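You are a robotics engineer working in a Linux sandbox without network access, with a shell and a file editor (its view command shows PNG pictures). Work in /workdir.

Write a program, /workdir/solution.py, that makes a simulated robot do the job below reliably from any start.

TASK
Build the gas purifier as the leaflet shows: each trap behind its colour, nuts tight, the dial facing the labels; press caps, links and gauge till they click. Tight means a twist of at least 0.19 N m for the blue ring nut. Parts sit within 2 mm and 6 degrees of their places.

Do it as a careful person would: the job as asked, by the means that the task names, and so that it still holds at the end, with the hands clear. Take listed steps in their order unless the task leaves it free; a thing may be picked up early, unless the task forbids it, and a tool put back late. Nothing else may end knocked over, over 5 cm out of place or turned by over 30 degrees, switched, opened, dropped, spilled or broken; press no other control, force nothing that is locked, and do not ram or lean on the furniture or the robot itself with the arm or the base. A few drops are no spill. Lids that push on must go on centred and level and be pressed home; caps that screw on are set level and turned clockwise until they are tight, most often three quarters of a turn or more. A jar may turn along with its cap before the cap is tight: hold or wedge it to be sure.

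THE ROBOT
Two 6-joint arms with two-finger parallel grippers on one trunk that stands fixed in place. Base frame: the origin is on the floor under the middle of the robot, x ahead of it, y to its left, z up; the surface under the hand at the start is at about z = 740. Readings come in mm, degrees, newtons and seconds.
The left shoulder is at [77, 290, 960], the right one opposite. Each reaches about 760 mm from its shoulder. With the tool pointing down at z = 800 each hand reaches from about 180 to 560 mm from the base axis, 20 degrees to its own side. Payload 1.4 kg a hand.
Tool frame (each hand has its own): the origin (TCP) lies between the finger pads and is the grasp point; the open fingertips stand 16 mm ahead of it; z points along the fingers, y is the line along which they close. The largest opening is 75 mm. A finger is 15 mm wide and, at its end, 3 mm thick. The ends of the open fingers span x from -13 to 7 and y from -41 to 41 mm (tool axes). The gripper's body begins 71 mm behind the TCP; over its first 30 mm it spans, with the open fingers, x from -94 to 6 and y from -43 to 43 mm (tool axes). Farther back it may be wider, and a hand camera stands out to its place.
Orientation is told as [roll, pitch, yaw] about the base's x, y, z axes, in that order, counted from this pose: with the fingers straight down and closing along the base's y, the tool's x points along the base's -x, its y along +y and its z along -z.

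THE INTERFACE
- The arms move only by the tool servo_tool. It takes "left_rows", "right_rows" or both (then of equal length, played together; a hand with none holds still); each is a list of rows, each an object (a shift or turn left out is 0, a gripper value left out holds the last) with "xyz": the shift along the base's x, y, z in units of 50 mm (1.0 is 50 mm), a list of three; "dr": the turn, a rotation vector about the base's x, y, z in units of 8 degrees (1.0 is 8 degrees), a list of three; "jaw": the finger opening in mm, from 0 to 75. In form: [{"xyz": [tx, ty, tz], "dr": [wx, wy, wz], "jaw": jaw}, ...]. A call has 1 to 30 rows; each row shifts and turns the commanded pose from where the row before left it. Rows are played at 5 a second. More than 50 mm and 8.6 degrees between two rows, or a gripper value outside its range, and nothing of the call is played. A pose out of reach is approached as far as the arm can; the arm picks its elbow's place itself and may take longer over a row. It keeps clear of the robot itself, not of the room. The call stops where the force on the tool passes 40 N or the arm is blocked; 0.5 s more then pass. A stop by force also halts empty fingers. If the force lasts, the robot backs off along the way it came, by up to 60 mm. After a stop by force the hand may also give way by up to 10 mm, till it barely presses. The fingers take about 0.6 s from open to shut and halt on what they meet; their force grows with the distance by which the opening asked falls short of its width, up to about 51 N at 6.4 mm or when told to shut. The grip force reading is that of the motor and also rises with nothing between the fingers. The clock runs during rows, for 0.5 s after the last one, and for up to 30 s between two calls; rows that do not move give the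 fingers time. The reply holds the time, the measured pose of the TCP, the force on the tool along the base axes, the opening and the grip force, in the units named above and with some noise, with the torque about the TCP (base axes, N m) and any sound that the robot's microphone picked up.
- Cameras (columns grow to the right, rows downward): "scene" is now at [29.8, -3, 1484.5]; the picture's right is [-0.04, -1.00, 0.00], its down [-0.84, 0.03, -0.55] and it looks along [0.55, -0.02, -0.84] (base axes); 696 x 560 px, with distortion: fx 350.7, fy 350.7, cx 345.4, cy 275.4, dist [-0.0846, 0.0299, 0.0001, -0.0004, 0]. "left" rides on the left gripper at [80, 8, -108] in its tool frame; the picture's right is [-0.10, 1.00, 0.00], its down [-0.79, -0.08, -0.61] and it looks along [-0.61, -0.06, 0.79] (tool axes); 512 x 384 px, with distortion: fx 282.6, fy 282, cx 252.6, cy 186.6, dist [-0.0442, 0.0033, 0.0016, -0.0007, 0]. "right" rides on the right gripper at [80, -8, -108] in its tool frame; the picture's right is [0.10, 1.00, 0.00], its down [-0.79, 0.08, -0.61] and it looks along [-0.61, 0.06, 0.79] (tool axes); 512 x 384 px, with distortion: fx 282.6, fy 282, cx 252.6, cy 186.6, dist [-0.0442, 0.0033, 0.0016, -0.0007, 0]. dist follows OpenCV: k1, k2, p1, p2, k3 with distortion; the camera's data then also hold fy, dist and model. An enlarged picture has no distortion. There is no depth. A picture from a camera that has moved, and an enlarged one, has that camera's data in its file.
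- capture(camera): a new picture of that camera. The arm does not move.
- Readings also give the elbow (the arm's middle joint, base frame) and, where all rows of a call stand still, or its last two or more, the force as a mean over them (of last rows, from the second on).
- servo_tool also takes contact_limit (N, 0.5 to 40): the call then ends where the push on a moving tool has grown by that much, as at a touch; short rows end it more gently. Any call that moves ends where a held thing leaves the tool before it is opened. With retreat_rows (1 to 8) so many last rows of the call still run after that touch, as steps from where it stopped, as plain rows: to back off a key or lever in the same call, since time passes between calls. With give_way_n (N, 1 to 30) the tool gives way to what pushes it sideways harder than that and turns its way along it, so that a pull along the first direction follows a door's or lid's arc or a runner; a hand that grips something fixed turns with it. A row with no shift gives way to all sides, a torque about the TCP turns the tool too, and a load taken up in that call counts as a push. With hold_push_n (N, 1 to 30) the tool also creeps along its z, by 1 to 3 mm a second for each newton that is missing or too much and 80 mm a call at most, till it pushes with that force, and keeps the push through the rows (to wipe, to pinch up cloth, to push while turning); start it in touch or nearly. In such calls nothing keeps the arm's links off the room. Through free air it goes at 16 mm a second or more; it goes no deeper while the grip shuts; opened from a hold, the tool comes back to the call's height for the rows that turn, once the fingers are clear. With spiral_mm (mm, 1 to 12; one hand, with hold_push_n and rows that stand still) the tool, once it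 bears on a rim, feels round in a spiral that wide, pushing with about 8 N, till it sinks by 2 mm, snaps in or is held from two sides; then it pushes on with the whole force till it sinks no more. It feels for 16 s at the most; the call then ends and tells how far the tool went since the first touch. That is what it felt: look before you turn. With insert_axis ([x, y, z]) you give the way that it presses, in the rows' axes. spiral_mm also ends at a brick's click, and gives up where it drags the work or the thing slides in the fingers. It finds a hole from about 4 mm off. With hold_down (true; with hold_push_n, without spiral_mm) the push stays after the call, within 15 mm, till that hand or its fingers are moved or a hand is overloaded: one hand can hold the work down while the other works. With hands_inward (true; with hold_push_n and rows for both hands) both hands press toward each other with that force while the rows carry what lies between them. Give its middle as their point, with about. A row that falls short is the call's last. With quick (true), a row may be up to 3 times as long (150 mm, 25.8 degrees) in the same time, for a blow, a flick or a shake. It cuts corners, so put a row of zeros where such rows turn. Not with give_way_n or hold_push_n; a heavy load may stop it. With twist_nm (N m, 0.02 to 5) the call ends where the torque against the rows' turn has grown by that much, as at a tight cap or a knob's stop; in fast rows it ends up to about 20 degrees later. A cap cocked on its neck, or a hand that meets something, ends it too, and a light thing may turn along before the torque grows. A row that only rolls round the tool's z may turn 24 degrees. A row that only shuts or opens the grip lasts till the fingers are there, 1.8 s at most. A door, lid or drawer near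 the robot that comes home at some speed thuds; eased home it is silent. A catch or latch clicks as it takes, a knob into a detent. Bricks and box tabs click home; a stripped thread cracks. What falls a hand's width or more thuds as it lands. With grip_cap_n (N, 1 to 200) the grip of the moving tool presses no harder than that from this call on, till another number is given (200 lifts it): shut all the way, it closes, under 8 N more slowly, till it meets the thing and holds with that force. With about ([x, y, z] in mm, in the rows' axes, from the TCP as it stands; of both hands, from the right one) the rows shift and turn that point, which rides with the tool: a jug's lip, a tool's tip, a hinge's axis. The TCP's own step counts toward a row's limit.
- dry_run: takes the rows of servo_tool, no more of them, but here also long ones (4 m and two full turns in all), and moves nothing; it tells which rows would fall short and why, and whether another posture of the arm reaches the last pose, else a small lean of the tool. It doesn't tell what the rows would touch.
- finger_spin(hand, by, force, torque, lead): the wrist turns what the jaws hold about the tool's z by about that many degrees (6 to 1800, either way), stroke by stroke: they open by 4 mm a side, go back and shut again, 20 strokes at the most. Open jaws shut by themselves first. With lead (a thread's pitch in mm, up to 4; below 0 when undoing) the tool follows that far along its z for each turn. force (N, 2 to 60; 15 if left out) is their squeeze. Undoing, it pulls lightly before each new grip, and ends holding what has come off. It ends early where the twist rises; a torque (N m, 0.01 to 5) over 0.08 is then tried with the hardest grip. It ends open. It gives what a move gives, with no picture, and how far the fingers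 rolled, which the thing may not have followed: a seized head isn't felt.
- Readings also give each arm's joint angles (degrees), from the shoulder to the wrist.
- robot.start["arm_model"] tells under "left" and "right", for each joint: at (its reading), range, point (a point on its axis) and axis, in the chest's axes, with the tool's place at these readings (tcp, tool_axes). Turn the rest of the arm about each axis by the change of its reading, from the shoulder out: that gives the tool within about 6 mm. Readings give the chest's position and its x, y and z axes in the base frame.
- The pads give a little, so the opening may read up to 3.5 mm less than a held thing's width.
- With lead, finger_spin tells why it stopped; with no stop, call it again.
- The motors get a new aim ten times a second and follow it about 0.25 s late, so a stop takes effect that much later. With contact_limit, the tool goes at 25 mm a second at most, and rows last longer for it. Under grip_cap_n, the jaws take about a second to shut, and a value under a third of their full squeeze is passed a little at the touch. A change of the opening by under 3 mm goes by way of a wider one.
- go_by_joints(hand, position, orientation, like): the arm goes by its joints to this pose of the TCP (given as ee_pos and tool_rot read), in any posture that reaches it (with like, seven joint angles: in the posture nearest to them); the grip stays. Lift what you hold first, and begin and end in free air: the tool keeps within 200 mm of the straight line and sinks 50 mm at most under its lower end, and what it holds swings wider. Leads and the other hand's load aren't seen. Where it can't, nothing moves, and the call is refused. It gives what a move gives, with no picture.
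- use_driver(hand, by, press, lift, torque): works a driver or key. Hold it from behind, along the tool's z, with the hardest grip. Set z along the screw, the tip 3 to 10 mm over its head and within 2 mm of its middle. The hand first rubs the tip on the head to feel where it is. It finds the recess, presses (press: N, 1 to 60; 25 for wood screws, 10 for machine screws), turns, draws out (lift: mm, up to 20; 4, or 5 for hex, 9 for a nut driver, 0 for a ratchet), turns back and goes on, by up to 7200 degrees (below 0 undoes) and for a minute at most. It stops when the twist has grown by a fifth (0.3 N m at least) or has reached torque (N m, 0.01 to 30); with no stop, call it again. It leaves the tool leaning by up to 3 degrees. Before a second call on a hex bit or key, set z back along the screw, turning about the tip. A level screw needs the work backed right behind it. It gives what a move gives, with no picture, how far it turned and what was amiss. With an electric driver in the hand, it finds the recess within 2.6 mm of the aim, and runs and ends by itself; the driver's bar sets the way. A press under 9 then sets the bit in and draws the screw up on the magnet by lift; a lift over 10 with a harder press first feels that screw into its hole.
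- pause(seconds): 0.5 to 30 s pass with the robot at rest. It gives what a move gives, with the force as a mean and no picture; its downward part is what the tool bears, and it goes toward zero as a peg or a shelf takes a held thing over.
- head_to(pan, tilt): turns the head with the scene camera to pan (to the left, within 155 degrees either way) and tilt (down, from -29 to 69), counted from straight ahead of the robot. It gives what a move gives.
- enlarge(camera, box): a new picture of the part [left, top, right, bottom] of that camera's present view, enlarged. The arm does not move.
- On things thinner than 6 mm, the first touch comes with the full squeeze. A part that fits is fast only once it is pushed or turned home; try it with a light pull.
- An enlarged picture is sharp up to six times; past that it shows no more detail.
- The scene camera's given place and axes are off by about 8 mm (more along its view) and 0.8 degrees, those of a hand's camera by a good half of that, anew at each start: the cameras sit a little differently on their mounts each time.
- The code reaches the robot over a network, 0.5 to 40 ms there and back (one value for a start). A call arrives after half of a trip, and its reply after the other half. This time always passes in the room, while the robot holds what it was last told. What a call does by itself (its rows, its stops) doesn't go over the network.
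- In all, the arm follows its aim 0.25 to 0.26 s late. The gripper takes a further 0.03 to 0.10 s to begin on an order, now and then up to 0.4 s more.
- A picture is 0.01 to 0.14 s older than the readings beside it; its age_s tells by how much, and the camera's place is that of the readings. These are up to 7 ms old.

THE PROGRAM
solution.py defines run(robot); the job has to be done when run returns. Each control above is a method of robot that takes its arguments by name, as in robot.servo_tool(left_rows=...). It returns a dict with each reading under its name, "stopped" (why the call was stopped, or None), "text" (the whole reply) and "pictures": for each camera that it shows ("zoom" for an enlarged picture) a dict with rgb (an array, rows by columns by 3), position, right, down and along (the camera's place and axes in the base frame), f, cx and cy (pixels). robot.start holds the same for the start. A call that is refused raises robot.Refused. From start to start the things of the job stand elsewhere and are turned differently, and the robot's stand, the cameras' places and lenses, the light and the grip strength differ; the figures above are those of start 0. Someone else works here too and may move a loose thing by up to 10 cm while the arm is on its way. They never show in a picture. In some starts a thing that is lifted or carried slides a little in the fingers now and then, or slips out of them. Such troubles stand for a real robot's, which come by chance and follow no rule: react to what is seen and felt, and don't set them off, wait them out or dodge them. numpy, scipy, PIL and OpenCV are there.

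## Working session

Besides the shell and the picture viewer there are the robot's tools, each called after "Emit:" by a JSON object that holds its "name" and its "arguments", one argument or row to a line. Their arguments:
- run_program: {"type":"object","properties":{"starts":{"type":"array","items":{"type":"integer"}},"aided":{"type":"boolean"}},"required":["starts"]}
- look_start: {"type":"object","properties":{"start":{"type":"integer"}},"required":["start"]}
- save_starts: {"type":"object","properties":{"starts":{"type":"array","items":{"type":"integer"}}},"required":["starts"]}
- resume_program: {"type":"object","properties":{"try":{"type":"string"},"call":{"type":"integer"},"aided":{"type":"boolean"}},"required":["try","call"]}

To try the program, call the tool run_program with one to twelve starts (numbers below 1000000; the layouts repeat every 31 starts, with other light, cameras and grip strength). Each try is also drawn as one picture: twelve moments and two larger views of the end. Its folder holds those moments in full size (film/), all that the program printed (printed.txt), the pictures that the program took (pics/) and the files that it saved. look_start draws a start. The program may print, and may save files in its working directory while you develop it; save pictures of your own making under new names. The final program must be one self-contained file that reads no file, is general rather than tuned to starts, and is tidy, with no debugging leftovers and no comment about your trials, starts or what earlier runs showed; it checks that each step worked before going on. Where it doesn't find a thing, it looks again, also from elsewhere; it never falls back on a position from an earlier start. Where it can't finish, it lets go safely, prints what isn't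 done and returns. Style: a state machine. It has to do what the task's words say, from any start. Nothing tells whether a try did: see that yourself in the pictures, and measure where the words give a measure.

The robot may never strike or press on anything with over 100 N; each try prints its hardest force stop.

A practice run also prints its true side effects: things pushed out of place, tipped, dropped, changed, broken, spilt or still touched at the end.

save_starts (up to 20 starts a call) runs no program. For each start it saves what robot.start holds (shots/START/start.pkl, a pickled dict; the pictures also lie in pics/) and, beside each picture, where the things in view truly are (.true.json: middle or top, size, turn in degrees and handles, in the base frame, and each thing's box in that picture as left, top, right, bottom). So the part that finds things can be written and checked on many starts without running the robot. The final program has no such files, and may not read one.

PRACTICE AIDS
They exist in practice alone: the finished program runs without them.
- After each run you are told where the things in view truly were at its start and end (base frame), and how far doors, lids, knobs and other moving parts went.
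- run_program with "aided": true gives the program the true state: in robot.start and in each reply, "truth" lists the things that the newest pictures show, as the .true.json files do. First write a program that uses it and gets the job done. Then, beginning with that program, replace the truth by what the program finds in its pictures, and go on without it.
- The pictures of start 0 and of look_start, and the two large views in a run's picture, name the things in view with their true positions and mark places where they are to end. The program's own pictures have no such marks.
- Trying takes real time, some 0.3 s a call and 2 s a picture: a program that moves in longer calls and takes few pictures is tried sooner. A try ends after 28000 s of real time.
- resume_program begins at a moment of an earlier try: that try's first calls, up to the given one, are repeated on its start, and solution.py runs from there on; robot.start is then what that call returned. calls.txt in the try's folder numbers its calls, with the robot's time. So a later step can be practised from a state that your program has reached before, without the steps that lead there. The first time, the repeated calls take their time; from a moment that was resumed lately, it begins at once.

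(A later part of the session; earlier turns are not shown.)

```bash
cd /workdir && cat src/50_things.py src/55_plan.py
```

```text
# ---------------------------------------------------------------- the things of the job

SOCKETS = [(x, 26.0) for x in (-84.0, 0.0, 84.0)]
PORTS = [(x, -30.0) for x in (-108.0, -59.0, -25.0, 25.0, 59.0)]
KNOB = (108.0, -30.0)
HOLDERS = [(87.6, y) for y in (83.2, 49.2, 9.3, -24.7, -80.2)]
POSTS = [(-71.5, y) for y in (-76.0, 0.0, 76.0)]
PLATE_TOP, RIM, BOARD_TOP, SEAL_POST = 20.0, 35.0, 8.0, 15.0


def drum(radius, z0, z1, at=np.eye(4)):
    """A solid to keep clear of: its pose, the half sides of its core, its rounding and its half height."""
    return at @ shift(0, 0, (z0 + z1) / 2), 0.0, 0.0, radius, (z1 - z0) / 2


def slab(half_x, half_y, z0, z1, at=np.eye(4)):
    return at @ shift(0, 0, (z0 + z1) / 2), half_x, half_y, 0.0, (z1 - z0) / 2


def pinch(point, pad, pitch, closing=np.eye(4)):
    """The tool's pose on a thing: the pad's point lies on its point, and the hand leans about the closing line."""
    return shift(point) @ closing @ leaning_hand(0, pitch) @ shift(-np.asarray(pad, float))


class Kind:
    """A kind of thing: how it looks and may rest, the room it takes, and its grasps (pose, width, cost)."""

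    def __init__(self, name, colour, shape, solids, grasps=(), symmetry=36, rests=()):
        self.name, self.colour, self.shape, self.solids = name, colour, shape, solids
        self.grasps, self.widths, self.costs = (np.array([grasp[i] for grasp in grasps]) for i in range(3))
        self.turns = np.array([spin(EZ, 2 * np.pi * i / symmetry) for i in range(symmetry)])
        self.round = symmetry > 2
        self.rests = [np.eye(4)] + [spin(axis, angle * DEG) for axis, angle in rests]
        skin = np.vstack([shape.outline(1e4 * axis)[0] for axis in np.eye(3)])
        self.corners = skin[ConvexHull(skin, qhull_options="QJ").vertices]
        self.middle = self.corners[:, 2].max() / 2 * EZ
        self.radius = norm(self.corners - self.middle, axis=1).max()

    def postures(self, step):
        """The ways it may rest on a level floor, turned in steps of about so many mm at its ends."""
        found = []
        for rest in self.rests:
            span = 2 * np.pi / (len(self.turns) if abs(rest[2, 2]) > 0.99 else 1)
            count = 1 if span < 1 else int(span * self.radius / step) + 1
            found += [spin(EZ, span * i / count) @ rest for i in range(count)]
        return found

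    def tilts(self):
        """Turns about its middle by up to 26 degrees, in steps of a few mm at its ends."""
        step = (4.3 if self.round else 5.2) / self.radius
        ticks = step * np.arange(-6, 7)
        vectors = np.stack(np.meshgrid(ticks, ticks, [0.0] if self.round else ticks), -1).reshape(-1, 3)
        return [about(self.middle, turn(vector)) for vector in vectors if norm(vector) < 26 * DEG]


class Thing:
    def __init__(self, kind, T, merit=0.0):
        self.kind, self.pose, self.merit, self.examined = kind, T, merit, False

    @property
    def upright(self):
        return self.pose[2, 2] > np.cos(3 * DEG)

    @property
    def likelihood(self):
        """Things mostly stand upright, less often lie, and seldom lean far."""
        lean = min(angle_between(self.pose[2, :3], (rest @ T)[2, :3]) for rest in self.kind.rests for T in self.kind.turns)
        return (1.0 if self.pose[2, 2] > 0.9 else 0.87) - 0.06 * (lean > 3 * DEG) - 0.3 * lean ** 2

    @property
    def body(self):
        return self.kind.shape, self.pose

    @property
    def solids(self):
        return [(self.pose @ at, *size) for at, *size in self.kind.solids]

    @property
    def middle(self):
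        return carry(self.pose, self.kind.middle)

    @property
    def corners(self):
        return carry(self.pose, self.kind.corners)


PITCHES = np.radians([-135, -112, -90, -70, -58, -48, -38, -28, -15,
                      0, 8, 16, 24, 31, 38, 44, 48.5, 54, 62, 72, 90, 110, 132])


def rim_grasps(width, middle, rise, depths):
    """Grasps across a flat round thing, nearer to the face that the hand comes from; a flat hand reaches deeper."""
    return [(pinch((middle + rise * np.sign(np.cos(pitch).round(3))) * EZ,
                   (1 + 3 * np.sin(2 * pitch), 0, np.interp(abs(np.sin(pitch)), (0.68, 0.8), depths)), pitch), width, 0.0)
            for pitch in PITCHES]


def tube_grasps(width):
    places = [(45 + 28 * np.cos(pitch), pitch, 0.0) for pitch in PITCHES] + [(79, pitch * DEG, 1.0) for pitch in (62, 70, 74)]
    return [(pinch(z * EZ, (-1, 0, 3 + 5 * abs(np.sin(pitch))), pitch), width, cost) for z, pitch, cost in places]


def tip_grasps(width, lowest):
    """Grasps with the very ends of the fingers, which come down to a height on the thing."""
    grasps = []
    for pitch in PITCHES[np.abs(PITCHES) < 55 * DEG]:
        T = pinch((0, 0, 0), (1 + 3.5 * np.sin(pitch), 0, 13), pitch)
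        grasps.append((shift(0, 0, lowest - carry(T, [(7, 0, TIP), (-4, 0, TIP)])[:, 2].min()) @ T, width, 0.5 * (pitch < 0)))
    return grasps


def plate_kind():
    shape = Shape()
    shape.loop(rectangle(0, 0, 133.5, 66.6, PLATE_TOP), 8)
    shape.hull(block((-133.5, -66.6, 0), (133.5, 66.6, PLATE_TOP)))
    for x, y in SOCKETS:
        shape.turned([(21.65, RIM), (18.85, RIM), (21.65, PLATE_TOP), (18.8, 27.8), (3.4, 37.8)],
                     [(21.65, PLATE_TOP, RIM), (4, 28, 37)],
                     [(21.55, 18.9, 27, RIM), (21.55, 0, PLATE_TOP, 27.8), (4, 0, 27.8, 37)], shift(x, y, 0))
        shape.loop(rectangle(x, -56, 32, 6.9, PLATE_TOP), 4)
    for x, y in PORTS:
        shape.turned([(7.1, 32), (4.4, 32), (7.1, PLATE_TOP)], [(7.1, PLATE_TOP, 32)], [(7.1, 0, PLATE_TOP, 32)],
                     shift(x, y, 0))
    shape.turned([(13, 44.4)], [], [(13.5, 0, 32, 43.9), (9, 0, PLATE_TOP, 32)], shift(*KNOB, 0))
    shape.paint("red", [(8, 44.4)], shift(*KNOB, 0))
    for corner in rectangle(0, 0, 124.9, 58, 0):
        shape.ring(3, PLATE_TOP, shift(corner))
    solids = [slab(135, 68, 0, PLATE_TOP), slab(151, 9, 0, 19, shift(0, -30, 0)), drum(17, 20, 49, shift(*KNOB, 0))]
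    solids += [drum(7, 20, 32, shift(*port, 0)) for port in PORTS] + [drum(21.6, 20, RIM, shift(*at, 0)) for at in SOCKETS]
    return Kind("plate", "red", shape, solids, symmetry=1)


def board_kind(posts, holders):
    shape = Shape().paint("light", [(60, BOARD_TOP), (105, BOARD_TOP)])
    for corners in rectangle(0, 0, 124.3, 114.3, BOARD_TOP), rectangle(0, 0, 124.3, 114.3, 0):
        shape.loop(corners, 7)
    shape.loop(rectangle(-116.6, 0, 5.8, 45, BOARD_TOP), 4)
    shape.hull(block((-124.3, -114.3, 0), (124.3, 114.3, BOARD_TOP)))
    for x, y in holders:
        shape.turned([(7, 20), (3.5, 20), (7, BOARD_TOP)], [(7, BOARD_TOP, 20)], [(7, 0, BOARD_TOP, 20)], shift(x, y, 0))
    return Kind("board", "light", shape, [slab(125, 115, 0, BOARD_TOP)]
                + [drum(10, BOARD_TOP, SEAL_POST, shift(x, y, 0)) for x, y in posts]
                + [drum(7, BOARD_TOP, 20, shift(x, y, 0)) for x, y in holders], symmetry=1)


def add_fitting(shape, at, across, top):
    """A pin below a hexagon."""
    shape.turned([(2.7, 0)], [(3, 1, 10)], [(3, 0, 0.8, 10), (2.7, 0, 0, 1)], at)
    a = np.radians(np.arange(30, 390, 60))
    low, high = (carry(at, np.c_[across * np.cos(a), across * np.sin(a), z + 0 * a]) for z in (10, top))
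    shape.loop(low, 2)
    shape.loop(high, 2)
    shape.hull(np.vstack([low, high]))
    for p, q in zip(low, high):
        shape.line(p, q, 1.7)


def link_kind():
    shape = Shape()
    a = np.radians(np.arange(0, 91, 15))
    for side in (-1, 1):
        add_fitting(shape, shift(17 * side, 0, 0), 6.45, 20.8)
        way = np.vstack([(17, 0, 20.8), np.c_[8 + 9 * np.cos(a), 0 * a, 28 + 9 * np.sin(a)], (0, 0, 37)]) * (side, 1, 1)
        for p, q in zip(way, way[1:]):
            shape.flank(p, q, 3.07, 1.2)
            shape.tube(p, q, 2.95)
            shape.paint("copper", [(2.9, 0)], pose(swing(EZ, q - p), (p + q) / 2))
    grasps = [(pinch((x, 0, z), (1 - 2.5 * np.sin(2 * pitch), 0, 12.5), pitch, spin(EZ, np.pi / 2)), width, cost)
              for x, z, width, cost in ((0, 18, 45, 0.3), (0, 29, 40, 2), (-17, 18, 11, 3), (17, 18, 11, 3))
              for pitch in PITCHES if cost < 1 or abs(pitch) > 40 * DEG]
    grasps += [(pinch((0, 0, 37), (0.5, 0, 11), pitch, spin(EX, lean)), 6, 0.3 * pitch ** 2)
               for pitch in np.radians([-30, -15, 0, 15, 30, 45, 54, 60]) for lean in np.radians(range(-30, 31, 10))]
    return Kind("link", "copper", shape, [slab(22.6, 6.4, 0, 21), slab(20, 3, 21, 40)], grasps, 2, [(EX, 95)])


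def gauge_kind():
    shape = Shape()
    add_fitting(shape, np.eye(4), 7.45, 23)
    case = shift(0, 0, 42) @ spin(EX, np.pi / 2)
    shape.turned([(18.45, -10.9), (20, 8), (20, 12), (17.9, 12)], [(19.8, -9.4, 8)],
                 [(18.45, 0, -10.9, 8), (19.8, 0, -9.4, 12)], case)
    shape.paint("black", [(12, -10.9), (19.8, -4)], case).paint("pale", [(9, 12), (13, 12)], case)
    shape.paint("copper", [(7, 14)])
    ways = [(np.eye(4), 23, 6)] + [(spin(EY, lean * DEG) @ spin(EZ, np.pi / 2), 40, 0) for lean in (-30, -15, 0, 15, 30)]
    grasps = [(pinch((0, 0, 42 + rise * np.cos(pitch)), (0, 0, 9), pitch, spin(EZ, half) @ closing), width, 0.0)
              for closing, width, rise in ways for half in (0, np.pi) for pitch in PITCHES]
    return Kind("gauge", "black", shape, [drum(7.4, 0, 24), drum(20, -11, 12, case)], grasps, 1,
                [(EX, -90), (EY, 65), (EY, -65), (EX, 90)])


def trap_kind(colour):
    shape = Shape().turned([(4.3, 0), (18, 0), (18, 3), (15, 3), (14.75, 7.3), (14.95, 82.1), (14.95, 87.9), (13, 90)],
                           [(14.7, 8, 82), (14.95, 82, 88)],
                           [(18, 0, 0, 3), (14.7, 0, 0, 88), (14.95, 0, 82.1, 87.9), (13, 0, 80, 90)])
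    shape.paint(colour, [(14.7, z) for z in (20, 35, 50, 65)]).paint("pale", [(8, 90), (17, 3)])
    return Kind(f"{colour} trap", colour, shape, [drum(18, 0, 3), drum(15, 0, 90)], tube_grasps(30),
                rests=[(EY, 92), (EY, 180)])


def sleeve_kind():
    shape = Shape(clear=True).turned([(20.35, 0.1), (20.35, 2.4), (17.4, 89.8), (15.55, 89.8), (15.55, 0)], [], [])
    shape.paint("clear", [(9, z) for z in (6, 25, 45, 65, 84)]).flank(4 * EZ, 90 * EZ, 17.66, 1.1)
    return Kind("sleeve", "clear", shape, [drum(20.5, 0, 3), drum(18, 0, 90)], tube_grasps(36),
                rests=[(EY, 92), (EY, 180)])


def seal_kind():
    shape = Shape().turned([(18, 4.2), (18, 0.8), (5.3, 5), (4.5, 4.2), (4.5, 0.8)], [(18, 0.8, 4.2)],
                           [(18, 4.5, 0.8, 4.2), (17.2, 5.3, 0, 5)])
    return Kind("seal", "red", shape.paint("red", [(9, 5), (14, 5)]), [drum(18, 0, 5)], tip_grasps(36, 2.8),
                rests=[(EY, 90)])


def nut_kind():
    shape = Shape().turned([(28.2, 0.5), (28.2, 16.4), (27.05, 18), (18.5, 18), (18.5, 14), (22.5, 0)], [(28.25, 1, 16)],
                           [(28.1, 22.5, 0, 16.4), (27, 18.5, 14, 18)])
    return Kind("nut", "blue", shape.paint("blue", [(23, 18), (25.5, 0), (28.1, 9)]), [drum(28.3, 0, 18)],
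                rim_grasps(56, 9, 3, (11, 8)), rests=[(EY, 90), (EY, 180)])


def cap_kind():
    shape = Shape().turned([(21.4, 0.2), (21.4, 11.4), (20, 13), (18.2, 0)], [(21.33, 1, 11)],
                           [(21.4, 18.2, 0, 11.4), (20, 0, 9, 13)])
    return Kind("cap", "black", shape.paint("black", [(8, 13), (16, 13), (21.4, 6), (8, 9)]), [drum(21.5, 0, 13)],
                rim_grasps(43, 6.5, 1.5, (12, 12)), rests=[(EY, 90), (EY, 180)])


PLATE, SEAL, SLEEVE, NUT, CAP = plate_kind(), seal_kind(), sleeve_kind(), nut_kind(), cap_kind()
LINK, GAUGE = link_kind(), gauge_kind()
TRAPS = [trap_kind(colour) for colour in ("orange", "green", "black")]
BOARDS = board_kind(POSTS, []), board_kind([], HOLDERS)
SOCKET = Kind("socket", "grey", Shape().turned([(21.6, 20), (21.6, RIM)], [], []), [drum(21.6, 20, RIM)],
              tip_grasps(43, 24))


# ---------------------------------------------------------------- keeping clear

def clearance(balls, solids, enough=40.0):
    """The least distance between each set of balls (x, y, z, radius) and the solids."""
    flat = balls.reshape(-1, 4).astype(np.float32)
    least = np.full(len(flat), enough, np.float32)
    low, high = flat[:, :3] - flat[:, 3:] - enough, flat[:, :3] + flat[:, 3:] + enough
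    all_low, all_high = low.min(0, initial=np.inf), high.max(0, initial=-np.inf)
    for T, half_x, half_y, rounding, half_z in solids:
        span = np.abs(T[:3, :3]) @ (half_x + rounding, half_y + rounding, half_z)
        first, last = T[:3, 3] - span, T[:3, 3] + span
        if (first > all_high).any() or (last < all_low).any():
            continue
        near = np.flatnonzero((low[:, 2] < last[2]) & (low[:, 0] < last[0]) & (high[:, 0] > first[0])
                              & (low[:, 1] < last[1]) & (high[:, 1] > first[1]))
        x, y, z = (np.abs(carry(inverse(T), flat[near, :3])) - (half_x, half_y, half_z)).T
        gap = off_corner(off_corner(x, y) - rounding, z)
        least[near] = np.minimum(least[near], gap - flat[near, 3])
    return least.reshape(balls.shape[:-1]).min(-1, initial=enough)


class Room:
    """What a hand has to keep clear of: floors, which it may come close to, and all other solids."""

    def __init__(self, floors, solids):
        self.floors, self.solids = floors, solids

    def costs(self, arm, tools, gaps, rise):
        """How awkward each tool pose is, with the way straight up from it; infinite where it can't be taken."""
        levels = np.linspace(0, rise, 2 + int(rise / 60))
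        q = arm.joints_for(np.array([shift(0, 0, level) @ tools for level in levels]))
        slack = leeway(q).min(0)
        costs = np.full(slack.shape, np.inf)
        able = (slack > 2 * DEG) & (np.abs(tools[..., 2, 1]) < 0.6)
        q, slack, tools = q[:, able], slack[able], tools[able]
        balls = arm.balls(q, np.broadcast_to(gaps, able.shape)[able])
        above, beside = clearance(balls[0], self.floors, 2), clearance(balls, self.solids, 14).min(0)
        costs[able] = (np.where((above > -1) & (beside > 0.5), 0, np.inf) + 3 * (1 - beside / 14) ** 2
                       + (np.arccos(np.clip(-tools[:, 2, 2], -1, 1)) / (40 * DEG)) ** 2
                       + 2 * np.maximum(1 - slack / (14 * DEG), 0) ** 2 + 3 * tools[:, 2, 1] ** 2
                       + 0.3 * q[0, :, 4] ** 2 + 0.1 * q[0, :, 5] ** 2)
        return costs

    def holds(self, arm, kind, T, rise, spare):
        """For each grasp, the least cost of holding a thing at a pose, and the tool's pose for it."""
        tools = T @ kind.turns[:, None] @ kind.grasps
        costs = self.costs(arm, tools, np.minimum(kind.widths + spare, WIDEST), rise) + kind.costs
        best = costs.argmin(0), np.arange(costs.shape[1])
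        return costs[best], tools[best]
```

```bash
cd /workdir && cat src/60_scene.py
```

```text
# ---------------------------------------------------------------- finding the things

STOCK = {SEAL: 3, **{trap: 1 for trap in TRAPS}, SLEEVE: 3, NUT: 3, CAP: 3, LINK: 2, GAUGE: 1}
CELL, REACH, SHARP_FOCUS = 3.0, 880.0, 1300.0


def best_of(things, count=1):
    return sorted(things, key=lambda thing: -thing.merit)[:count]


def grid(reach, step, rise=0.0):
    ticks = [step * np.arange(-(size // step), size // step + 1) for size in (reach, reach, rise)]
    return np.stack(np.meshgrid(*ticks), -1).reshape(-1, 3)


def top_down(view, mask, low, high, z, cell):
    """A mask of the view as seen from straight above a level: rows along x, columns along y."""
    xs, ys = (np.arange(low[i], high[i], cell) for i in range(2))
    points = np.stack(np.meshgrid(xs, ys, [z], indexing="ij"), -1)[:, :, 0]
    return cv2.remap(np.uint8(255) * (mask > 0), view.project(points).astype(np.float32), None, cv2.INTER_NEAREST)


def cover(mask, view, points, value, width=0):
    """Fills the outline of the points in a mask of the view."""
    if (carry(inverse(view.pose), points)[:, 2] > 20).all():
        hull = cv2.convexHull(view.project(points).astype(np.int32))
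        cv2.fillConvexPoly(mask, hull, value)
        cv2.polylines(mask, [hull], True, value, max(width, 1))


def paint_share(view, thing, screens):
    """The share of a thing's visible surface that has its colour, less that of the colour all round it."""
    shares = []
    for colour, points in thing.kind.shape.paints.items():
        points = carry(thing.pose, points)
        points = points[view.shows(points)]
        for shape, T in [thing.body, *screens, *view.screens]:
            points = points[~shape.hides(carry(inverse(T), points), carry(inverse(T), view.eye))]
        cols, rows = view.project(points).round().astype(int).T
        shares += [view.colours[colour][rows, cols]] * bool(len(points))
    if not shares:
        return 0.5
    share = np.average([np.mean(seen) for seen in shares], weights=[min(len(seen), 8) for seen in shares])
    hull = cv2.convexHull(view.project(thing.corners + 4 * unit(thing.corners - thing.middle)).astype(np.float32))[:, 0]
    halo = view.eye + view.rays(np.vstack([np.linspace(a, b, int(norm(b - a) / 2) + 1, endpoint=False)
                                           for a, b in zip(hull, np.roll(hull, 1, 0))]))
    cols, rows = view.project(halo[view.shows(halo)]).round().astype(int).T
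    spill = 1.5 * view.colours[thing.kind.colour][rows, cols] + 4 * (thing.kind is GAUGE) * view.colours["copper"][rows, cols]
    return share * (1 - (not thing.kind.shape.clear) * spill.sum() / len(halo))


class Scene:
    """Where the table, the plate, the boards and the parts are, as far as the cameras have shown it."""

    def __init__(self, link):
        self.link = link
        self.head, self.view, self.earlier, self.correction = None, None, None, np.eye(4)
        self.outline, self.low, self.high = np.zeros((4, 3)), np.zeros(2), np.zeros(2)
        self.plate, self.boards, self.furniture = None, [], []
        self.loose, self.held, self.fitted = [], [], []

    def things(self, *without):
        return [thing for thing in [self.plate, *self.boards, *self.loose, *self.fitted] if thing and thing not in without]

    def landmarks(self, *without):
        return [thing.body for thing in self.things(*without)]

    def screens(self, view, thing):
        """The bodies that may hide a thing."""
        ray = unit(thing.middle - view.eye)
        return [other.body for other in self.things(thing)
                if norm(np.cross(other.middle - view.eye, ray)) < other.kind.radius + thing.kind.radius]

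    def room(self, *without):
        floors = [slab(2000, 2000, 0, TABLE)] + [board.solids[0] for board in self.boards]
        return Room(floors, self.furniture + [solid for thing in self.things(*without)
                                              for solid in thing.solids[thing in self.boards:]])

    def missing(self):
        return [kind for kind, count in STOCK.items()
                if sum(thing.kind is kind for thing in self.things() + self.held) < count]

    def inside_table(self, point):
        return cv2.pointPolygonTest(self.outline[:, :2].astype(np.float32), point[:2], True)

    def floor(self, points):
        """The height of the table, board or plate below each point."""
        height = np.full(len(points), TABLE)
        for thing in self.things(*self.loose, *self.fitted):
            T, half_x, half_y, _, half_z = thing.solids[0]
            height[(np.abs(carry(inverse(T), points)[:, :2]) < (half_x - 2, half_y - 2)).all(1)] = T[2, 3] + half_z
        return height

    def settled(self, view, thing):
        """The thing's pose, moved along the line of sight till it rests on what is below it."""
        ray = thing.middle - view.eye
        steps = np.outer(np.arange(-30, 30.1, 0.5), ray / ray[2])
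        ends = thing.corners[np.argsort(thing.corners[:, 2])[:40]]
        points = np.vstack([ends, (ends + ends[::-1]) / 2]) + steps[:, None]
        floor = self.floor(points.reshape(-1, 3)).reshape(len(steps), -1)
        for board in self.boards[:thing.kind is SEAL]:
            for post, *_ in board.solids[1:]:
                floor[norm((thing.middle + steps - post[:3, 3])[:, :2], axis=1) < 12] = TABLE + SEAL_POST
        return shift(steps[np.argmax((points[..., 2] - floor).min(1) > -0.1)]) @ thing.pose

    # ---- recognising one thing

    def match(self, views, thing, lean=0.03):
        """Fits a thing's pose to the views, letting it lean by so many degrees, and notes its merit from 0 to 1."""
        screens = [self.screens(view, thing) for view in views]
        prior = belief((5, 5, 0.1 + 0.3 * lean * (len(views) > 1)), (lean, lean, 12))
        if thing.kind.round:
            prior = prior + belief(1e3, (1e3, 1e3, 0.5), thing.pose[:3, :3])
        for widths in ((4, 2), (1.5, 0.9)):
            sightings = [(view, *visible_edges(view, [thing.body], near)) for view, near in zip(views, screens)]
            fit = align(sightings, thing.middle, prior, widths=widths)
            thing.pose = fit.motion @ thing.pose
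            if thing.kind in STOCK and len(views) == 1:
                thing.pose = self.settled(views[0], thing)
        if len(views) > 1:
            fit.score = np.mean([align([sighting], thing.middle, belief(1, 0.3), fit.motion, (2, 0.9)).score
                                 for sighting in sightings])
        painted = np.mean([paint_share(view, thing, near) for view, near in zip(views, screens)])
        seen = np.sqrt(fit.count / (sum(len(visible_edges(view.whole, [thing.body])[0]) for view in views) + 10))
        thing.merit = fit.score * seen * (0.2 + 0.8 * painted) * thing.likelihood
        return thing

    def guesses(self, views, kind, poses, shifts):
        """A thing for each pose, with the shift that suits it best; the likeliest first."""
        found = []
        for T in poses:
            votes = np.zeros(len(shifts))
            for view in views:
                points, tangents = visible_edges(view.whole, [(kind.shape, T)])
                if len(points) > 20:
                    tinted = view.tinted(kind.colour, carry(T, kind.shape.paints[kind.colour][::2]), shifts)
                    votes += view.votes(points, tangents, shifts) * (0.3 + tinted ** 2)
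            found.append(Thing(kind, shift(shifts[votes.argmax()]) @ T, votes.max()))
        return best_of(found, len(found))

    def recognise(self, views, kind, spots, count):
        """The best fitting things of a kind near spots of the first view."""
        view, postures = views[0], kind.postures(7)
        anchor, reach = kind.middle, 40 if kind is SLEEVE else 0.6 * kind.radius
        if kind is PLATE:
            anchor, reach = np.array([*KNOB, 44]), 8
        if kind in BOARDS:
            postures, reach = [spin(EZ, angle * DEG) for angle in np.arange(-4.5, 5, 1.5)], 60
        crowds = []
        for spot in spots:
            poses = []
            for T in postures:
                height = carry(T, anchor)[2] - (kind in STOCK) * carry(T, kind.corners)[:, 2].min()
                floor = self.floor(view.on_level([spot], TABLE + 4 + height))[0]
                poses.append(shift(view.on_level(spot, floor + height) - carry(T, anchor)) @ T)
            crowd = self.guesses(views, kind, poses, grid(reach, 2.5))
            many = 3 if kind in (LINK, GAUGE) else 1
            crowds.append(crowd[:5 * many] + [thing for thing in crowd[5 * many:] if thing.upright][:many])
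        crowds = sorted(crowds, key=lambda crowd: -crowd[0].merit)[:count]
        crowds = [[thing for thing in crowd if thing.merit >= 0.65 * abs(crowd[0].merit)] for crowd in crowds]
        return [best for crowd in crowds
                for best in best_of([self.match(views, thing) for thing in crowd])]

    def leaning(self, views, thing):
        """The thing, or one that fits clearly better because it leans on something."""
        kind, tried = thing.kind, [copy(thing)]
        shifts = grid(7.5, 2.5, 12.5 * (len(views) > 1))
        ray = thing.middle - views[0].eye
        shifts[:, :2] += shifts[:, 2:] * ray[:2] / ray[2]
        flip = about(kind.middle, turn(np.pi * (EY if kind.round else EZ)))
        for base in [thing.pose, thing.pose @ flip][:1 if kind in (SEAL, LINK) else 2]:
            tried += self.guesses(views, kind, [base @ tilt for tilt in kind.tilts()], shifts)[:3]
        return best_of([self.match(views, other, 10) for other in tried] + [thing])[0]

    # ---- searching a picture

    def spots(self, view, mask, size, count):
        """The places where a mask is densest over the table, on the scale of so many mm."""
        above = top_down(view, mask, self.low, (REACH, self.high[1]), TABLE, CELL)
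        top = np.zeros_like(above)
        feet = [rectangle(*T[:2, 3], half_x, half_y, TABLE) for T, half_x, half_y, *_ in self.furniture]
        for corners in [self.outline] + feet:
            cells = ((corners[:, :2] - self.low) / CELL)[:, ::-1].astype(np.int32)
            cv2.fillConvexPoly(top, cells, 255 * (corners is self.outline))
        above &= cv2.erode(top, np.ones((7, 7)), borderValue=0)
        above = cv2.GaussianBlur(above.astype(np.float32), (0, 0), size / CELL, borderType=cv2.BORDER_CONSTANT)
        rows, cols = np.nonzero((above == cv2.dilate(above, np.ones((9, 9)))) & (above > 8))
        order = np.argsort(-above[rows, cols])[:count]
        return view.project(np.c_[self.low + CELL * np.c_[rows, cols][order], np.full(len(order), TABLE)])

    def unexplained(self, view, changed):
        """The part of a picture that shows no known thing, nor the edge of a board or of the table."""
        free = np.full(view.rgb.shape[:2], 255, np.uint8)
        width = int(3 * view.f / (view.eye[2] - TABLE))

        def trace(points, tangents, thickness):
            ends = np.stack([view.project(points + side * 3 * tangents) for side in (-1, 1)], 1)
            cv2.polylines(free, ends.astype(np.int32), False, 0, thickness)

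        rim = Shape()
        rim.loop(self.outline, 6)
        trace(*visible_edges(view, [(rim, np.eye(4))]), 3 * width)
        for board in self.boards:
            trace(*visible_edges(view, [board.body]), width)
            cover(free, view, carry(board.pose, rectangle(-117, 0, 6, 45, BOARD_TOP)), 0, width)
        for T, half_x, half_y, rounding, half_z in self.furniture + self.plate.solids:
            size = np.array([half_x + rounding, half_y + rounding, half_z])
            cover(free, view, carry(T, block(-size, size)), 0, width)
        free |= changed
        pixels = np.argwhere(free[4::8, 4::8])[:, ::-1] * 8 + 4
        for shape, T in view.screens:
            ends = carry(inverse(T), view.eye + 2000 * view.rays(pixels))
            for col, row in pixels[shape.hides(ends, carry(inverse(T), view.eye), 2)]:
                free[row - 4:row + 4, col - 4:col + 4] = 0
        for thing in self.loose + self.fitted:
            if thing.kind.shape.clear:
                trace(*visible_edges(view, [thing.body]), width)
            else:
                cover(free, view, thing.corners, 0, width)
        return free

    def plausible(self, thing):
        """Whether a thing would be over the table and not inside another."""
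        core = np.c_[carry(thing.pose, np.outer((0.4, 1, 1.6), thing.kind.middle)), np.full(3, 0.2 * thing.kind.middle[2])]
        return self.inside_table(thing.middle) > -5 and clearance(core, self.room(thing, *self.boards).solids) > -1

    def search(self, whole, changed=0):
        """Adds the parts that a picture shows and that are not known yet, the plainest ones first."""
        for least in (0.42, 0.3, 0.18):
            if not self.missing():
                break
            view, found = whole.only(self.unexplained(whole, changed)), []
            for kind in self.missing():
                spots = self.spots(view, view.colours[kind.colour] * view.free, 8, 2 * STOCK[kind] + 6)
                if kind.shape.clear:
                    edgy = cv2.resize(cv2.inRange(norm(view.field, axis=2), 0.12, 9), view.size)
                    grey = (view.colours["clear"] > view.colours["black"]) * view.free
                    for board in self.boards:
                        cover(grey, view, board.corners, 0)
                    spots = np.vstack([self.spots(view, edgy, 14, 26), self.spots(view, grey, 14, 8)])
                found += self.recognise([view], kind, spots, STOCK[kind] + (7 if kind.shape.clear else 2))
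            found = [self.leaning([view], thing) if 0.6 * least < thing.merit < 0.55 and not thing.kind.shape.clear
                     else thing for thing in found]
            for thing in best_of(found, len(found)):
                if thing.merit > least and thing.kind in self.missing() and self.plausible(thing):
                    self.loose.append(thing)

    def find_table(self, view):
        low, cell = np.array([60.0, -900]), 2.0
        above = top_down(view, view.colours["table"], low, (1300, 900), TABLE, cell)
        above = cv2.morphologyEx(above, cv2.MORPH_OPEN, np.ones((8, 8)))
        _, labels, stats, _ = cv2.connectedComponentsWithStats(cv2.morphologyEx(above, cv2.MORPH_CLOSE, np.ones((31, 31))))
        if len(stats) < 2:
            raise Setback("no table in view")
        cells = np.argwhere(labels == 1 + stats[1:, cv2.CC_STAT_AREA].argmax())
        corners = low + cell * cv2.boxPoints(cv2.minAreaRect(cells))
        self.outline = np.c_[corners, np.full(4, TABLE)]
        self.low, self.high = corners.min(0), corners.max(0)

    def find_furniture(self, view):
        """Fences off the big things that stand at the back of the table, from their feet on."""
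        cell, strip = 4.0, 8
        other = 255 - top_down(view, view.colours["table"], self.low, self.high, TABLE, cell)
        for thing in self.things():
            outline = view.on_level(view.project(thing.corners), TABLE)[:, :2]
            hull = cv2.convexHull(((outline - self.low) / cell)[:, ::-1].astype(np.int32))
            cv2.fillConvexPoly(other, hull, 0)
        other = cv2.morphologyEx(cv2.medianBlur(other, 13), cv2.MORPH_OPEN, np.ones((21, 21)), borderValue=0)
        self.furniture = []
        for first in range(0, other.shape[1], strip):
            rows = np.flatnonzero(other[:, first:first + strip].any(1))
            if len(rows):
                x, y = self.low + cell * np.array([rows[0], first + strip / 2])
                self.furniture.append(slab(200, cell * strip / 2, TABLE, TABLE + 300, shift(x + 198, y, 0)))

    def find_plate(self, view):
        """The plate's pose, found from its red knob."""
        bare = copy(self)
        bare.plate, bare.boards, bare.fitted = None, [], []
        for plate in best_of(bare.recognise([view], PLATE, self.spots(view, view.colours["red"], 6, 8), 2)):
            if plate.merit > 0.22:
                return plate.pose
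        raise Setback("the plate is not in view")

    def follow_plate(self, view):
        """How the plate has moved, with all that is built on it."""
        built, pivot = self.landmarks(*self.loose, *self.boards), self.plate.middle
        for mm, angles, least in (5, [0], 0.54), (40, range(-60, 61, 3), 0.33):
            fits = []
            for turning in [about(pivot, turn(angle * DEG * EZ)) for angle in angles]:
                edges = visible_edges(view, [(shape, turning @ T) for shape, T in built])
                fit = seek([(view, *edges)], pivot, belief((mm, mm, 0.001), (0.001, 0.001, 1.5)), 2)
                fits.append((fit.score, fit.motion @ turning))
            self.plate.merit, motion = max(fits, key=lambda fit: fit[0])
            if self.plate.merit > least:
                return motion
        return self.find_plate(view) @ inverse(self.plate.pose)

    def find_boards(self, view):
        light = view.colours["light"].astype(np.uint8)
        cover(light, view, self.plate.corners, 0)
        found = [self.recognise([view], kind, self.spots(view, light, 60, 5), 4) for kind in BOARDS]
        pairs = [[a, b] for a in found[0] for b in found[1] if norm(a.middle - b.middle) > 225]
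        self.boards = max(pairs, key=lambda pair: pair[0].merit + pair[1].merit, default=[])

    def level(self, view):
        """Corrects the head camera's height and tilt, so that the plate and the boards lie flat on the table."""
        information, pull = belief((0.01, 0.01, 12), (1, 1, 0.001)), np.zeros(6)
        for thing in self.things():
            fit = align([(view, *visible_edges(view, [thing.body]))], thing.middle, belief(20, 2), widths=(4, 2, 1, 1))
            weight = np.linalg.inv(np.linalg.inv(fit.information)[2:5, 2:5] + np.diag([0.7, 0.1 * DEG, 0.1 * DEG]) ** 2)
            rates = np.eye(6)
            rates[:3, 3:] = np.cross(np.eye(3), thing.middle - view.eye).T
            information += rates[2:5].T @ weight @ rates[2:5]
            pull -= rates[2:5].T @ weight @ screw_of(fit.motion, thing.middle)[2:5]
            thing.pose = fit.motion @ thing.pose
        motion = screw(np.linalg.solve(information, pull), view.eye)
        for thing in self.things():
            T = motion @ thing.pose
            thing.pose = shift(*T[:2, 3], TABLE) @ spin(EZ, heading(T[:, 0]))
        view.pose, self.correction = motion @ view.pose, motion @ self.correction

    # ---- the head camera

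    def photograph(self, screens=()):
        """Takes a sharp picture of the table, put together from enlarged parts."""
        head, scale = self.head, SHARP_FOCUS / self.head.f
        area = head.project(block((*self.low, TABLE), (REACH, self.high[1], TABLE + 70))).clip(0, head.size - 1)
        first, span = area.min(0), np.ptp(area, axis=0)
        counts = np.ceil(span * scale / (0.85 * head.size))
        middles = first + span * (np.argwhere(np.ones(counts.astype(int))) + 0.5) / counts
        tiles = [self.link.zoom("scene", head.pose, [head.eye + 100 * ray], scale) for ray in head.rays(middles)]
        width, height = (span * scale).astype(int) // 2 * 2
        right, down, along, position = head.given[:3].T
        cx, cy = (head.centre - first) * scale
        self.view = view = View(dict(rgb=np.zeros((height, width, 3), np.uint8), f=SHARP_FOCUS, cx=cx, cy=cy,
                                     right=right, down=down, along=along, position=position))
        for tile in [head] + tiles:
            warp = view.lens @ view.given[:3, :3].T @ tile.given[:3, :3] @ np.linalg.inv(tile.lens)
            cv2.warpPerspective(tile.rgb, warp, (width, height), view.rgb, cv2.INTER_CUBIC, cv2.BORDER_TRANSPARENT)
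        view.pose, view.screens = head.pose, list(screens)
        return view

    def survey(self):
        """Finds the table and all that is big on it."""
        self.link.call("head_to", pan=0, tilt=58)
        self.head, self.correction = self.link.zoom("scene", np.eye(4), [EZ], 1), np.eye(4)
        self.plate, self.boards, self.furniture = None, [], []
        self.find_table(self.head)
        view = self.photograph()
        self.plate = Thing(PLATE, self.find_plate(view))
        self.level(view)
        self.find_boards(view)
        self.level(view)
        self.head.pose = self.correction @ self.head.given
        self.find_table(self.head)
        self.find_furniture(self.head)

    def update(self, screens):
        """Looks whether all is still where it was, and searches for what is not."""
        view = self.photograph(screens)
        motion = self.follow_plate(view)
        for thing in [self.plate, *self.fitted]:
            thing.pose = motion @ thing.pose
        if min((self.match([view], board).merit for board in self.boards), default=0) < 0.15:
            self.boards = []
            self.find_boards(view)
        self.loose = [thing for thing in self.loose if self.still_there(view, thing)]
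        small = cv2.blur(view.rgb, (5, 5))[::2, ::2]
        changed = cv2.absdiff(small, small if self.earlier is None else self.earlier).max(2) > 14
        changed = cv2.morphologyEx(np.uint8(255) * changed, cv2.MORPH_OPEN, np.ones((3, 3)))
        self.search(view, cv2.resize(cv2.dilate(changed, np.ones((11, 11))), view.size, interpolation=cv2.INTER_NEAREST))
        if self.earlier is None or not self.missing():
            self.earlier = small.copy()

    def still_there(self, view, thing):
        """Checks a loose thing against a new picture and follows a small move; a hidden one counts as there."""
        seen = [len(visible_edges(view, [thing.body], screens)[0]) for screens in (self.screens(view, thing), ())]
        if seen[0] < max(0.4 * seen[1], 40):
            return True
        before, pixel = thing.pose, view.project(thing.middle)
        self.match([view], thing)
        if norm(view.project(thing.middle) - pixel) < 2 and not thing.upright:
            thing.pose = before
        return thing.merit > 0.2

    # ---- a hand's camera

    def reconsider(self, view, thing):
        """Settles how a thing lies, from the head's picture and a hand's together."""
        views = [self.view, view]
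        self.loose.remove(thing)
        found = self.recognise(views, thing.kind, [self.view.project(thing.middle)], 1) + [self.match(views, copy(thing))]
        best = self.leaning(views, best_of(found)[0])
        self.loose.append(thing)
        thing.pose = min((best.pose @ T for T in thing.kind.turns), key=lambda T: norm(T[:3, :3] - thing.pose[:3, :3]))
        thing.merit = best.merit
```

```bash
cd /workdir && cat src/70_planner.py
```

```text
# ---------------------------------------------------------------- choosing what to do

HOVER, PICK_SPARE, PLACE_SPARE, RAKE = 22.0, 16.0, 10.0, 70.0
REGRASP, EASY = 1.5, 3.7


@dataclass(eq=False)
class Job:
    """A place on the plate to fill. Heights count from the seat: where the part enters, where it is caught,
    where it is let go, and from where it finds its way alone if it is well centred."""
    kind: Kind
    seat: np.ndarray
    entry: float
    caught: float
    release: float = 0.0
    drop: float = 0.0
    thing: Thing = None
    done: bool = False
    turned: float = 0.0

    @property
    def clicks(self):
        return self.kind in (CAP, LINK, GAUGE)


def leaflet():
    """The steps of the leaflet in their order, each with its jobs."""
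    def on_sockets(kinds, z, *heights):
        return [Job(kind, shift(*socket, z), *heights) for kind, socket in zip(kinds, SOCKETS)]

    return [on_sockets([SEAL] * 3, 28, 10, 8.7, 8.7, 11.5),
            on_sockets(TRAPS, 33, 6, 3),
            on_sockets([SLEEVE] * 3, 38, 85, 80, 2),
            on_sockets([NUT] * 3, 32, 82, 76, 20),
            on_sockets([CAP] * 3, 119, 9, 5),
            [Job(LINK, shift(x, PORTS[0][1], 22), 10, 6) for x in (-42, 42)],
            [Job(GAUGE, shift(*PORTS[0], 22), 10, 6)]]


@dataclass
class Move:
    """An arm takes a thing with a grasp and brings it to a goal: its job's seat, or a free place if there is no job.

    With a stroke, it turns the thing at its goal instead, by that angle at a time; if it rakes, it does not grasp."""
    cost: float
    arm: Arm
    thing: Thing
    grasp: int
    tool: np.ndarray
    goal: np.ndarray
    job: Job
    stroke: float = 0.0
    rakes: bool = False


def cheapest(options):
    return min((option for option in options if option and option.cost < np.inf), key=lambda option: option.cost,
               default=None)


class Planner:
    def __init__(self, scene, arms):
        self.scene, self.arms = scene, arms
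        self.grudges, self.shunned, self.carried = {}, [], None

    def grudge(self, kind, deed):
        """Extra costs, by arm and grasp, of what has been tried in vain."""
        return self.grudges.setdefault((kind, deed), np.zeros((len(self.arms), len(kind.grasps))))

    def holds(self, room, kind, T, rise, spare):
        costs, tools = zip(*(room.holds(arm, kind, T, rise, spare) for arm in self.arms))
        return np.array(costs), np.array(tools)

    def seatings(self, room, job, plate):
        """The cost of fitting a part with each arm and grasp, and the part's pose at its seat."""
        up = shift(0, 0, job.release)
        costs, tools = self.holds(room, job.kind, up @ plate @ job.seat, job.entry + HOVER - job.release, PLACE_SPARE)
        return costs + self.grudge(job.kind, "fit"), inverse(up) @ tools @ np.linalg.inv(job.kind.grasps)

    def lift(self, thing):
        """How far a thing has to rise to come free of all round it."""
        heights = np.arange(35, 125, 10)
        balls = np.c_[thing.corners, np.zeros(len(thing.corners))] + np.outer(heights, np.r_[EZ, 0])[:, None]
        under = [solid for other in self.scene.fitted if norm((other.middle - thing.middle)[:2]) < 15 for solid in other.solids]
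        return heights[np.argmax(clearance(balls, under) > 15)]

    def picks(self, thing, room=None):
        """The cost of taking a thing with each arm and grasp, and the tool's pose for it.

        The hand may stay a little high, and a narrow grasp may come askew, since it draws the thing straight."""
        if self.carried:
            costs = np.full((len(self.arms), len(thing.kind.grasps)), np.inf)
            if thing is self.carried.thing:
                costs[self.arms.index(self.carried.arm), self.carried.grasp] = 0
            return costs, np.broadcast_to(self.carried.tool, costs.shape + (4, 4))
        kind, room, rise = thing.kind, room or self.scene.room(thing), self.lift(thing) + 10
        liberties = [(np.eye(4), 0.0), (shift(0, 0, 2), 1.0)]
        if not kind.round:
            liberties += [(about(thing.middle, turn(angle * DEG * EZ)), np.where(kind.widths < 25, abs(angle) / 8, np.inf))
                          for angle in (-26, -13, 13, 26)]
        costs, tools = map(np.array, zip(*(self.holds(room, kind, motion @ thing.pose, rise, PICK_SPARE)
                                           for motion, _ in liberties)))
        costs = np.array([cost + extra for cost, (_, extra) in zip(costs, liberties)])
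        best = costs.argmin(0), *np.indices(costs.shape[1:])
        return costs[best] + self.grudge(kind, "take"), tools[best]

    def tighten(self, job, room=None, plate=None):
        """The best way to turn a nut at its seat."""
        room, plate = room or self.scene.room(job.thing), self.scene.plate.pose if plate is None else plate
        count, step, T = 72, 5 * DEG, shift(0, 0, -3) @ plate @ job.seat
        tools = np.array([shift(T[:3, 3]) @ spin(EZ, -i * step) for i in range(count)])[:, None] @ NUT.grasps
        options = []
        for arm, grudge in zip(self.arms, self.grudge(NUT, "turn")):
            worst = costs = room.costs(arm, tools, NUT.widths + PLACE_SPARE, 10) + grudge
            for length in range(1, 19):
                worst = np.maximum(worst, np.roll(costs, -length, 0))
                first, grasp = np.unravel_index(worst.argmin(), worst.shape)
                options.append(Move(worst.min() + 3 * np.log(18 / length), arm, job.thing, grasp, tools[first, grasp], T,
                                    job, length * step))
        return cheapest(option for option in options if option.stroke > 12 * DEG)

    def free_places(self, thing, rests, fence, each):
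        """Poses in which a thing can be set down with room round it, near the middle and near each arm."""
        scene, kind = self.scene, thing.kind
        spots = grid(480, 20) + (400, 0, TABLE)
        spots = spots[[scene.inside_table(spot) > kind.radius + 25 and spot[0] < 680 for spot in spots]]
        rim = [scene.floor(spots + step) for step in grid(kind.radius + 5, kind.radius + 5)]
        spots[:, 2] = rim[0]
        room = clearance(np.c_[spots + 20 * EZ, np.full(len(spots), kind.radius)][:, None], scene.room(thing).solids + fence)
        good = (np.ptp(rim, axis=0) == 0) & (room > 14)
        spots, cramped = spots[good], 3 * (40 - room[good])
        poses = []
        for wish in [(400, 0), (400, 250), (400, -250), (400, 0)] * each * bool(len(spots)):
            spot = spots[np.argmin(norm(spots[:, :2] - wish, axis=1) + cramped)]
            cramped = cramped + 500 * (norm(spots - spot, axis=1) < 70)
            for rest in rests:
                turns = 1 if kind.round and abs(rest[2, 2]) > 0.99 else 8
                foot = shift(spot - np.r_[carry(rest, kind.middle)[:2], carry(rest, kind.corners)[:, 2].min()])
                poses += [about(spot, turn(2 * np.pi * i / turns * EZ)) @ foot @ rest for i in range(turns)]
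        return poses

    def stopovers(self, thing, rests, fence=(), each=2):
        """The costs of setting a thing down at free places with each arm and grasp, and its poses there."""
        room, poses = self.scene.room(thing), self.free_places(thing, rests, [*fence, *self.shunned], each)
        if not poses:
            raise Setback(f"there is no free place for the {thing.kind.name}")
        up = shift(0, 0, 1.5)
        costs, tools = map(np.array, zip(*(self.holds(room, thing.kind, up @ T, 45, PICK_SPARE + 4) for T in poses)))
        return costs, inverse(up) @ tools @ np.linalg.inv(thing.kind.grasps)

    def move(self, thing, picks, costs, goals, job):
        """The cheapest move, given the costs and goals by place, arm and grasp."""
        total = picks[0] + costs
        place, arm, grasp = np.unravel_index(total.argmin(), total.shape)
        return Move(total.min(), self.arms[arm], thing, grasp, picks[1][arm, grasp], goals[place, arm, grasp], job)

    def fit(self, job):
        """The next move toward a job: straight to its seat, or to a place where the part is taken anew."""
        scene, options = self.scene, []
        for thing in [self.carried.thing] if self.carried else scene.loose:
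            if thing.kind is job.kind:
                picks, (costs, goals) = self.picks(thing), self.seatings(scene.room(thing), job, scene.plate.pose)
                options.append((self.move(thing, picks, 3 * costs[None], goals[None], job), picks, 3 * costs))
        best = cheapest(option[0] for option in options if not self.carried or self.carried.job)
        for ways, each, rounds in (1, 2, 1), (4, 1, 1), (4, 1, 2):
            for direct, picks, onward in sorted(options, key=lambda option: option[1][0].min()):
                if picks[0].min() + onward.min() + REGRASP + 1 < (best.cost if best else np.inf):
                    costs, goals = self.stopovers(direct.thing, job.kind.rests[:ways], each=each)
                    for _ in range(rounds):
                        via = costs + (costs + onward).min((1, 2), keepdims=True) + REGRASP
                        onward = via.min(0)
                    best = cheapest([best, self.move(direct.thing, picks, via, goals, None)])
            if best:
                return best
        return None

    def aside(self, thing, fence):
        """A move that takes a thing out of fenced-off solids."""
        rests = thing.kind.rests[:1 if thing.upright else None]
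        return cheapest([self.move(thing, self.picks(thing), *self.stopovers(thing, rests, fence, 1), None)])

    def unblock(self, job):
        """A move that takes away what keeps the hands from a job's seat or from its part, or draws the part near."""
        scene = self.scene
        wanted = [thing for thing in scene.loose if thing.kind is job.kind
                  and self.picks(thing, scene.room(*scene.loose))[0].min() < np.inf]
        blocked = [thing.middle for thing in wanted]
        if self.seatings(scene.room(), job, scene.plate.pose)[0].min() == np.inf or job.thing:
            blocked, wanted = [(scene.plate.pose @ job.seat)[:3, 3]], []
        for spot in blocked:
            for thing in sorted(scene.loose, key=lambda thing: norm(thing.middle - spot) - thing.kind.radius):
                if 1 < norm(thing.middle - spot) < 170:
                    move = self.aside(thing, [drum(170, -200, 200, shift(spot))])
                    if move:
                        return move
        return cheapest(self.rake(thing) for thing in scene.loose if thing.kind is job.kind)

    def rake(self, thing):
        """A move that draws a flat thing into reach, with the shut fingers laid on it as far back as they get."""
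        room, top = self.scene.room(thing), thing.corners[:, 2].max()
        arm = min(self.arms, key=lambda arm: norm(thing.middle - arm.root))
        out = unit((thing.middle - arm.root) * (1, 1, 0))
        if top > TABLE + 30 or self.picks(thing, self.bare_room())[0].min() < np.inf:
            return None
        for beyond, pitch, side, swerve in product(np.linspace(1.3, -0.5, 10), range(50, 67, 2), (-1, 1), (0, -15, 15)):
            tip = np.r_[thing.middle[:2], top] + beyond * thing.kind.radius * out
            axes = leaning_hand(heading(out) + swerve * DEG, pitch * DEG, side * np.pi / 2)
            tool = shift(tip) @ axes @ shift(-1, 3 * np.sign(axes[2, 1]), -TIP)
            q = arm.joints_for(np.array([shift(-way * out) @ tool for way in (0, RAKE / 2, RAKE)]))
            if leeway(q).min() > 2 * DEG and clearance(arm.balls(q, np.zeros(3)), room.floors + room.solids).min() > 1:
                return Move(0.0, arm, thing, 0, tool, shift(-RAKE * out) @ thing.pose, None, rakes=True)
        return None

    def bare_room(self, *solids):
        return Room(self.scene.room().floors, [*self.scene.furniture, *solids])

    def room_ahead(self, plate, kind, seat=None):
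        """The room without loose parts once the purifier on a plate is built up to a kind, but for one seat."""
        solids = Thing(PLATE, plate).solids
        for step in leaflet():
            solids += [solid for job in step if not np.array_equal(job.seat, seat)
                       for solid in Thing(job.kind, plate @ job.seat).solids]
            if any(job.kind is kind for job in step):
                break
        return self.bare_room(*solids)

    def shut_in(self, plate, things):
        """Those of the things that a hand could take but for the plate at a pose."""
        rooms = self.bare_room(*Thing(PLATE, plate).solids), self.bare_room()
        return [thing for thing in things if self.picks(thing, rooms[0])[0].min() == np.inf
                and self.picks(thing, rooms[1])[0].min() < np.inf]

    def hardship(self, plate, limit):
        """The cost of the hardest job with the plate at a pose; the count ends once it passes the limit."""
        worst = 0.0
        for job in reversed(sum(leaflet(), [])):
            if job.kind in (NUT, LINK, GAUGE) and worst < limit:
                room = self.room_ahead(plate, job.kind, job.seat)
                worst = max(worst, self.seatings(room, job, plate)[0].min())
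                if job.kind is NUT:
                    strokes = self.tighten(job, room, plate)
                    worst = max(worst, strokes.cost / 2 if strokes else np.inf)
        return worst

    def plate_goal(self):
        """The nearest pose to which the plate can slide so that every job is in easy reach; None if it may stay."""
        scene, plate = self.scene, self.scene.plate
        shut_in = self.shut_in(plate.pose, scene.loose)
        least, goal = np.inf if shut_in else self.hardship(plate.pose, 99), None
        rim = np.vstack([np.linspace(a, b, 12) for a, b in pairwise(rectangle(0, 0, 135, 68, 4)[[0, 1, 2, 3, 0]])]
                        + [rectangle(0, -30, 151, 7, 12)])
        fixed, ways = scene.furniture + [board.solids[0] for board in scene.boards], []
        for step in grid(150, 30) if least > 1.2 * EASY else ():
            for angle in np.radians([0, -15, 15, -30, 30]) if step[0] <= 0 else ():
                end = screw(np.r_[step, 0, 0, angle], plate.middle) @ plate.pose
                balls = np.insert(carry_all(self.slide(end)[1:], rim).reshape(-1, 3), 3, 0, 1)
                if (abs(angle) * 170 < norm(step) and clearance(balls, fixed) > 4
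                        and min(map(scene.inside_table, carry(end, rim[::6]))) > 10):
                    crowd = sum(clearance(balls, thing.solids) < 20 for thing in scene.loose)
                    ways.append((norm(step) + 150 * abs(angle) + 40 * crowd, end))
        for _, end in sorted(ways, key=lambda way: way[0]):
            hardship = self.hardship(end, min(least, 99)) if least > EASY and not self.shut_in(end, shut_in) else least
            if hardship < least - 0.2:
                least, goal = hardship, end
        return goal

    def slide(self, goal):
        """The plate's poses on its way to a goal."""
        plate = self.scene.plate
        step = screw_of(goal @ inverse(plate.pose), plate.middle)
        return np.array([screw(share * step, plate.middle) @ plate.pose for share in np.linspace(0, 1, 6)])

    def drag(self, goal):
        """The next move toward sliding the plate: first what is in its way is taken aside."""
        scene, way = self.scene, self.slide(goal)
        fence = [slab(175, 95, 0, 150, T) for T in way]
        socket = Thing(SOCKET, scene.plate.pose @ shift(*SOCKETS[1], 0))
        room = scene.room(scene.plate)
        tools = socket.pose @ SOCKET.turns[:, None] @ SOCKET.grasps
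        options = []
        for arm in self.arms:
            costs = Room([scene.plate.solids[0]], scene.plate.solids[1:]).costs(arm, tools, SOCKET.widths + PICK_SPARE, 45)
            costs += np.max([room.costs(arm, T @ inverse(way[0]) @ tools, WIDEST, 45) for T in way], 0)
            best = np.unravel_index(costs.argmin(), costs.shape)
            options.append(Move(costs[best], arm, socket, best[1], tools[best], goal, None))
        for thing in sorted(scene.loose, key=lambda thing: norm(thing.middle - socket.middle)):
            if clearance(np.insert(thing.corners, 3, 0, 1), fence) < 0:
                return self.aside(thing, fence)
        return cheapest(options)

    def fetch_early(self):
        """A move that brings out a part which the purifier would later stand in the way of."""
        scene = self.scene
        for thing in scene.loose:
            later = self.picks(thing, self.room_ahead(scene.plate.pose, thing.kind))[0].min()
            if later > 5 and later > self.picks(thing)[0].min() + 1:
                move = self.aside(thing, [slab(175, 105, 0, 150, scene.plate.pose)])
                if move:
                    return move
        return None
```

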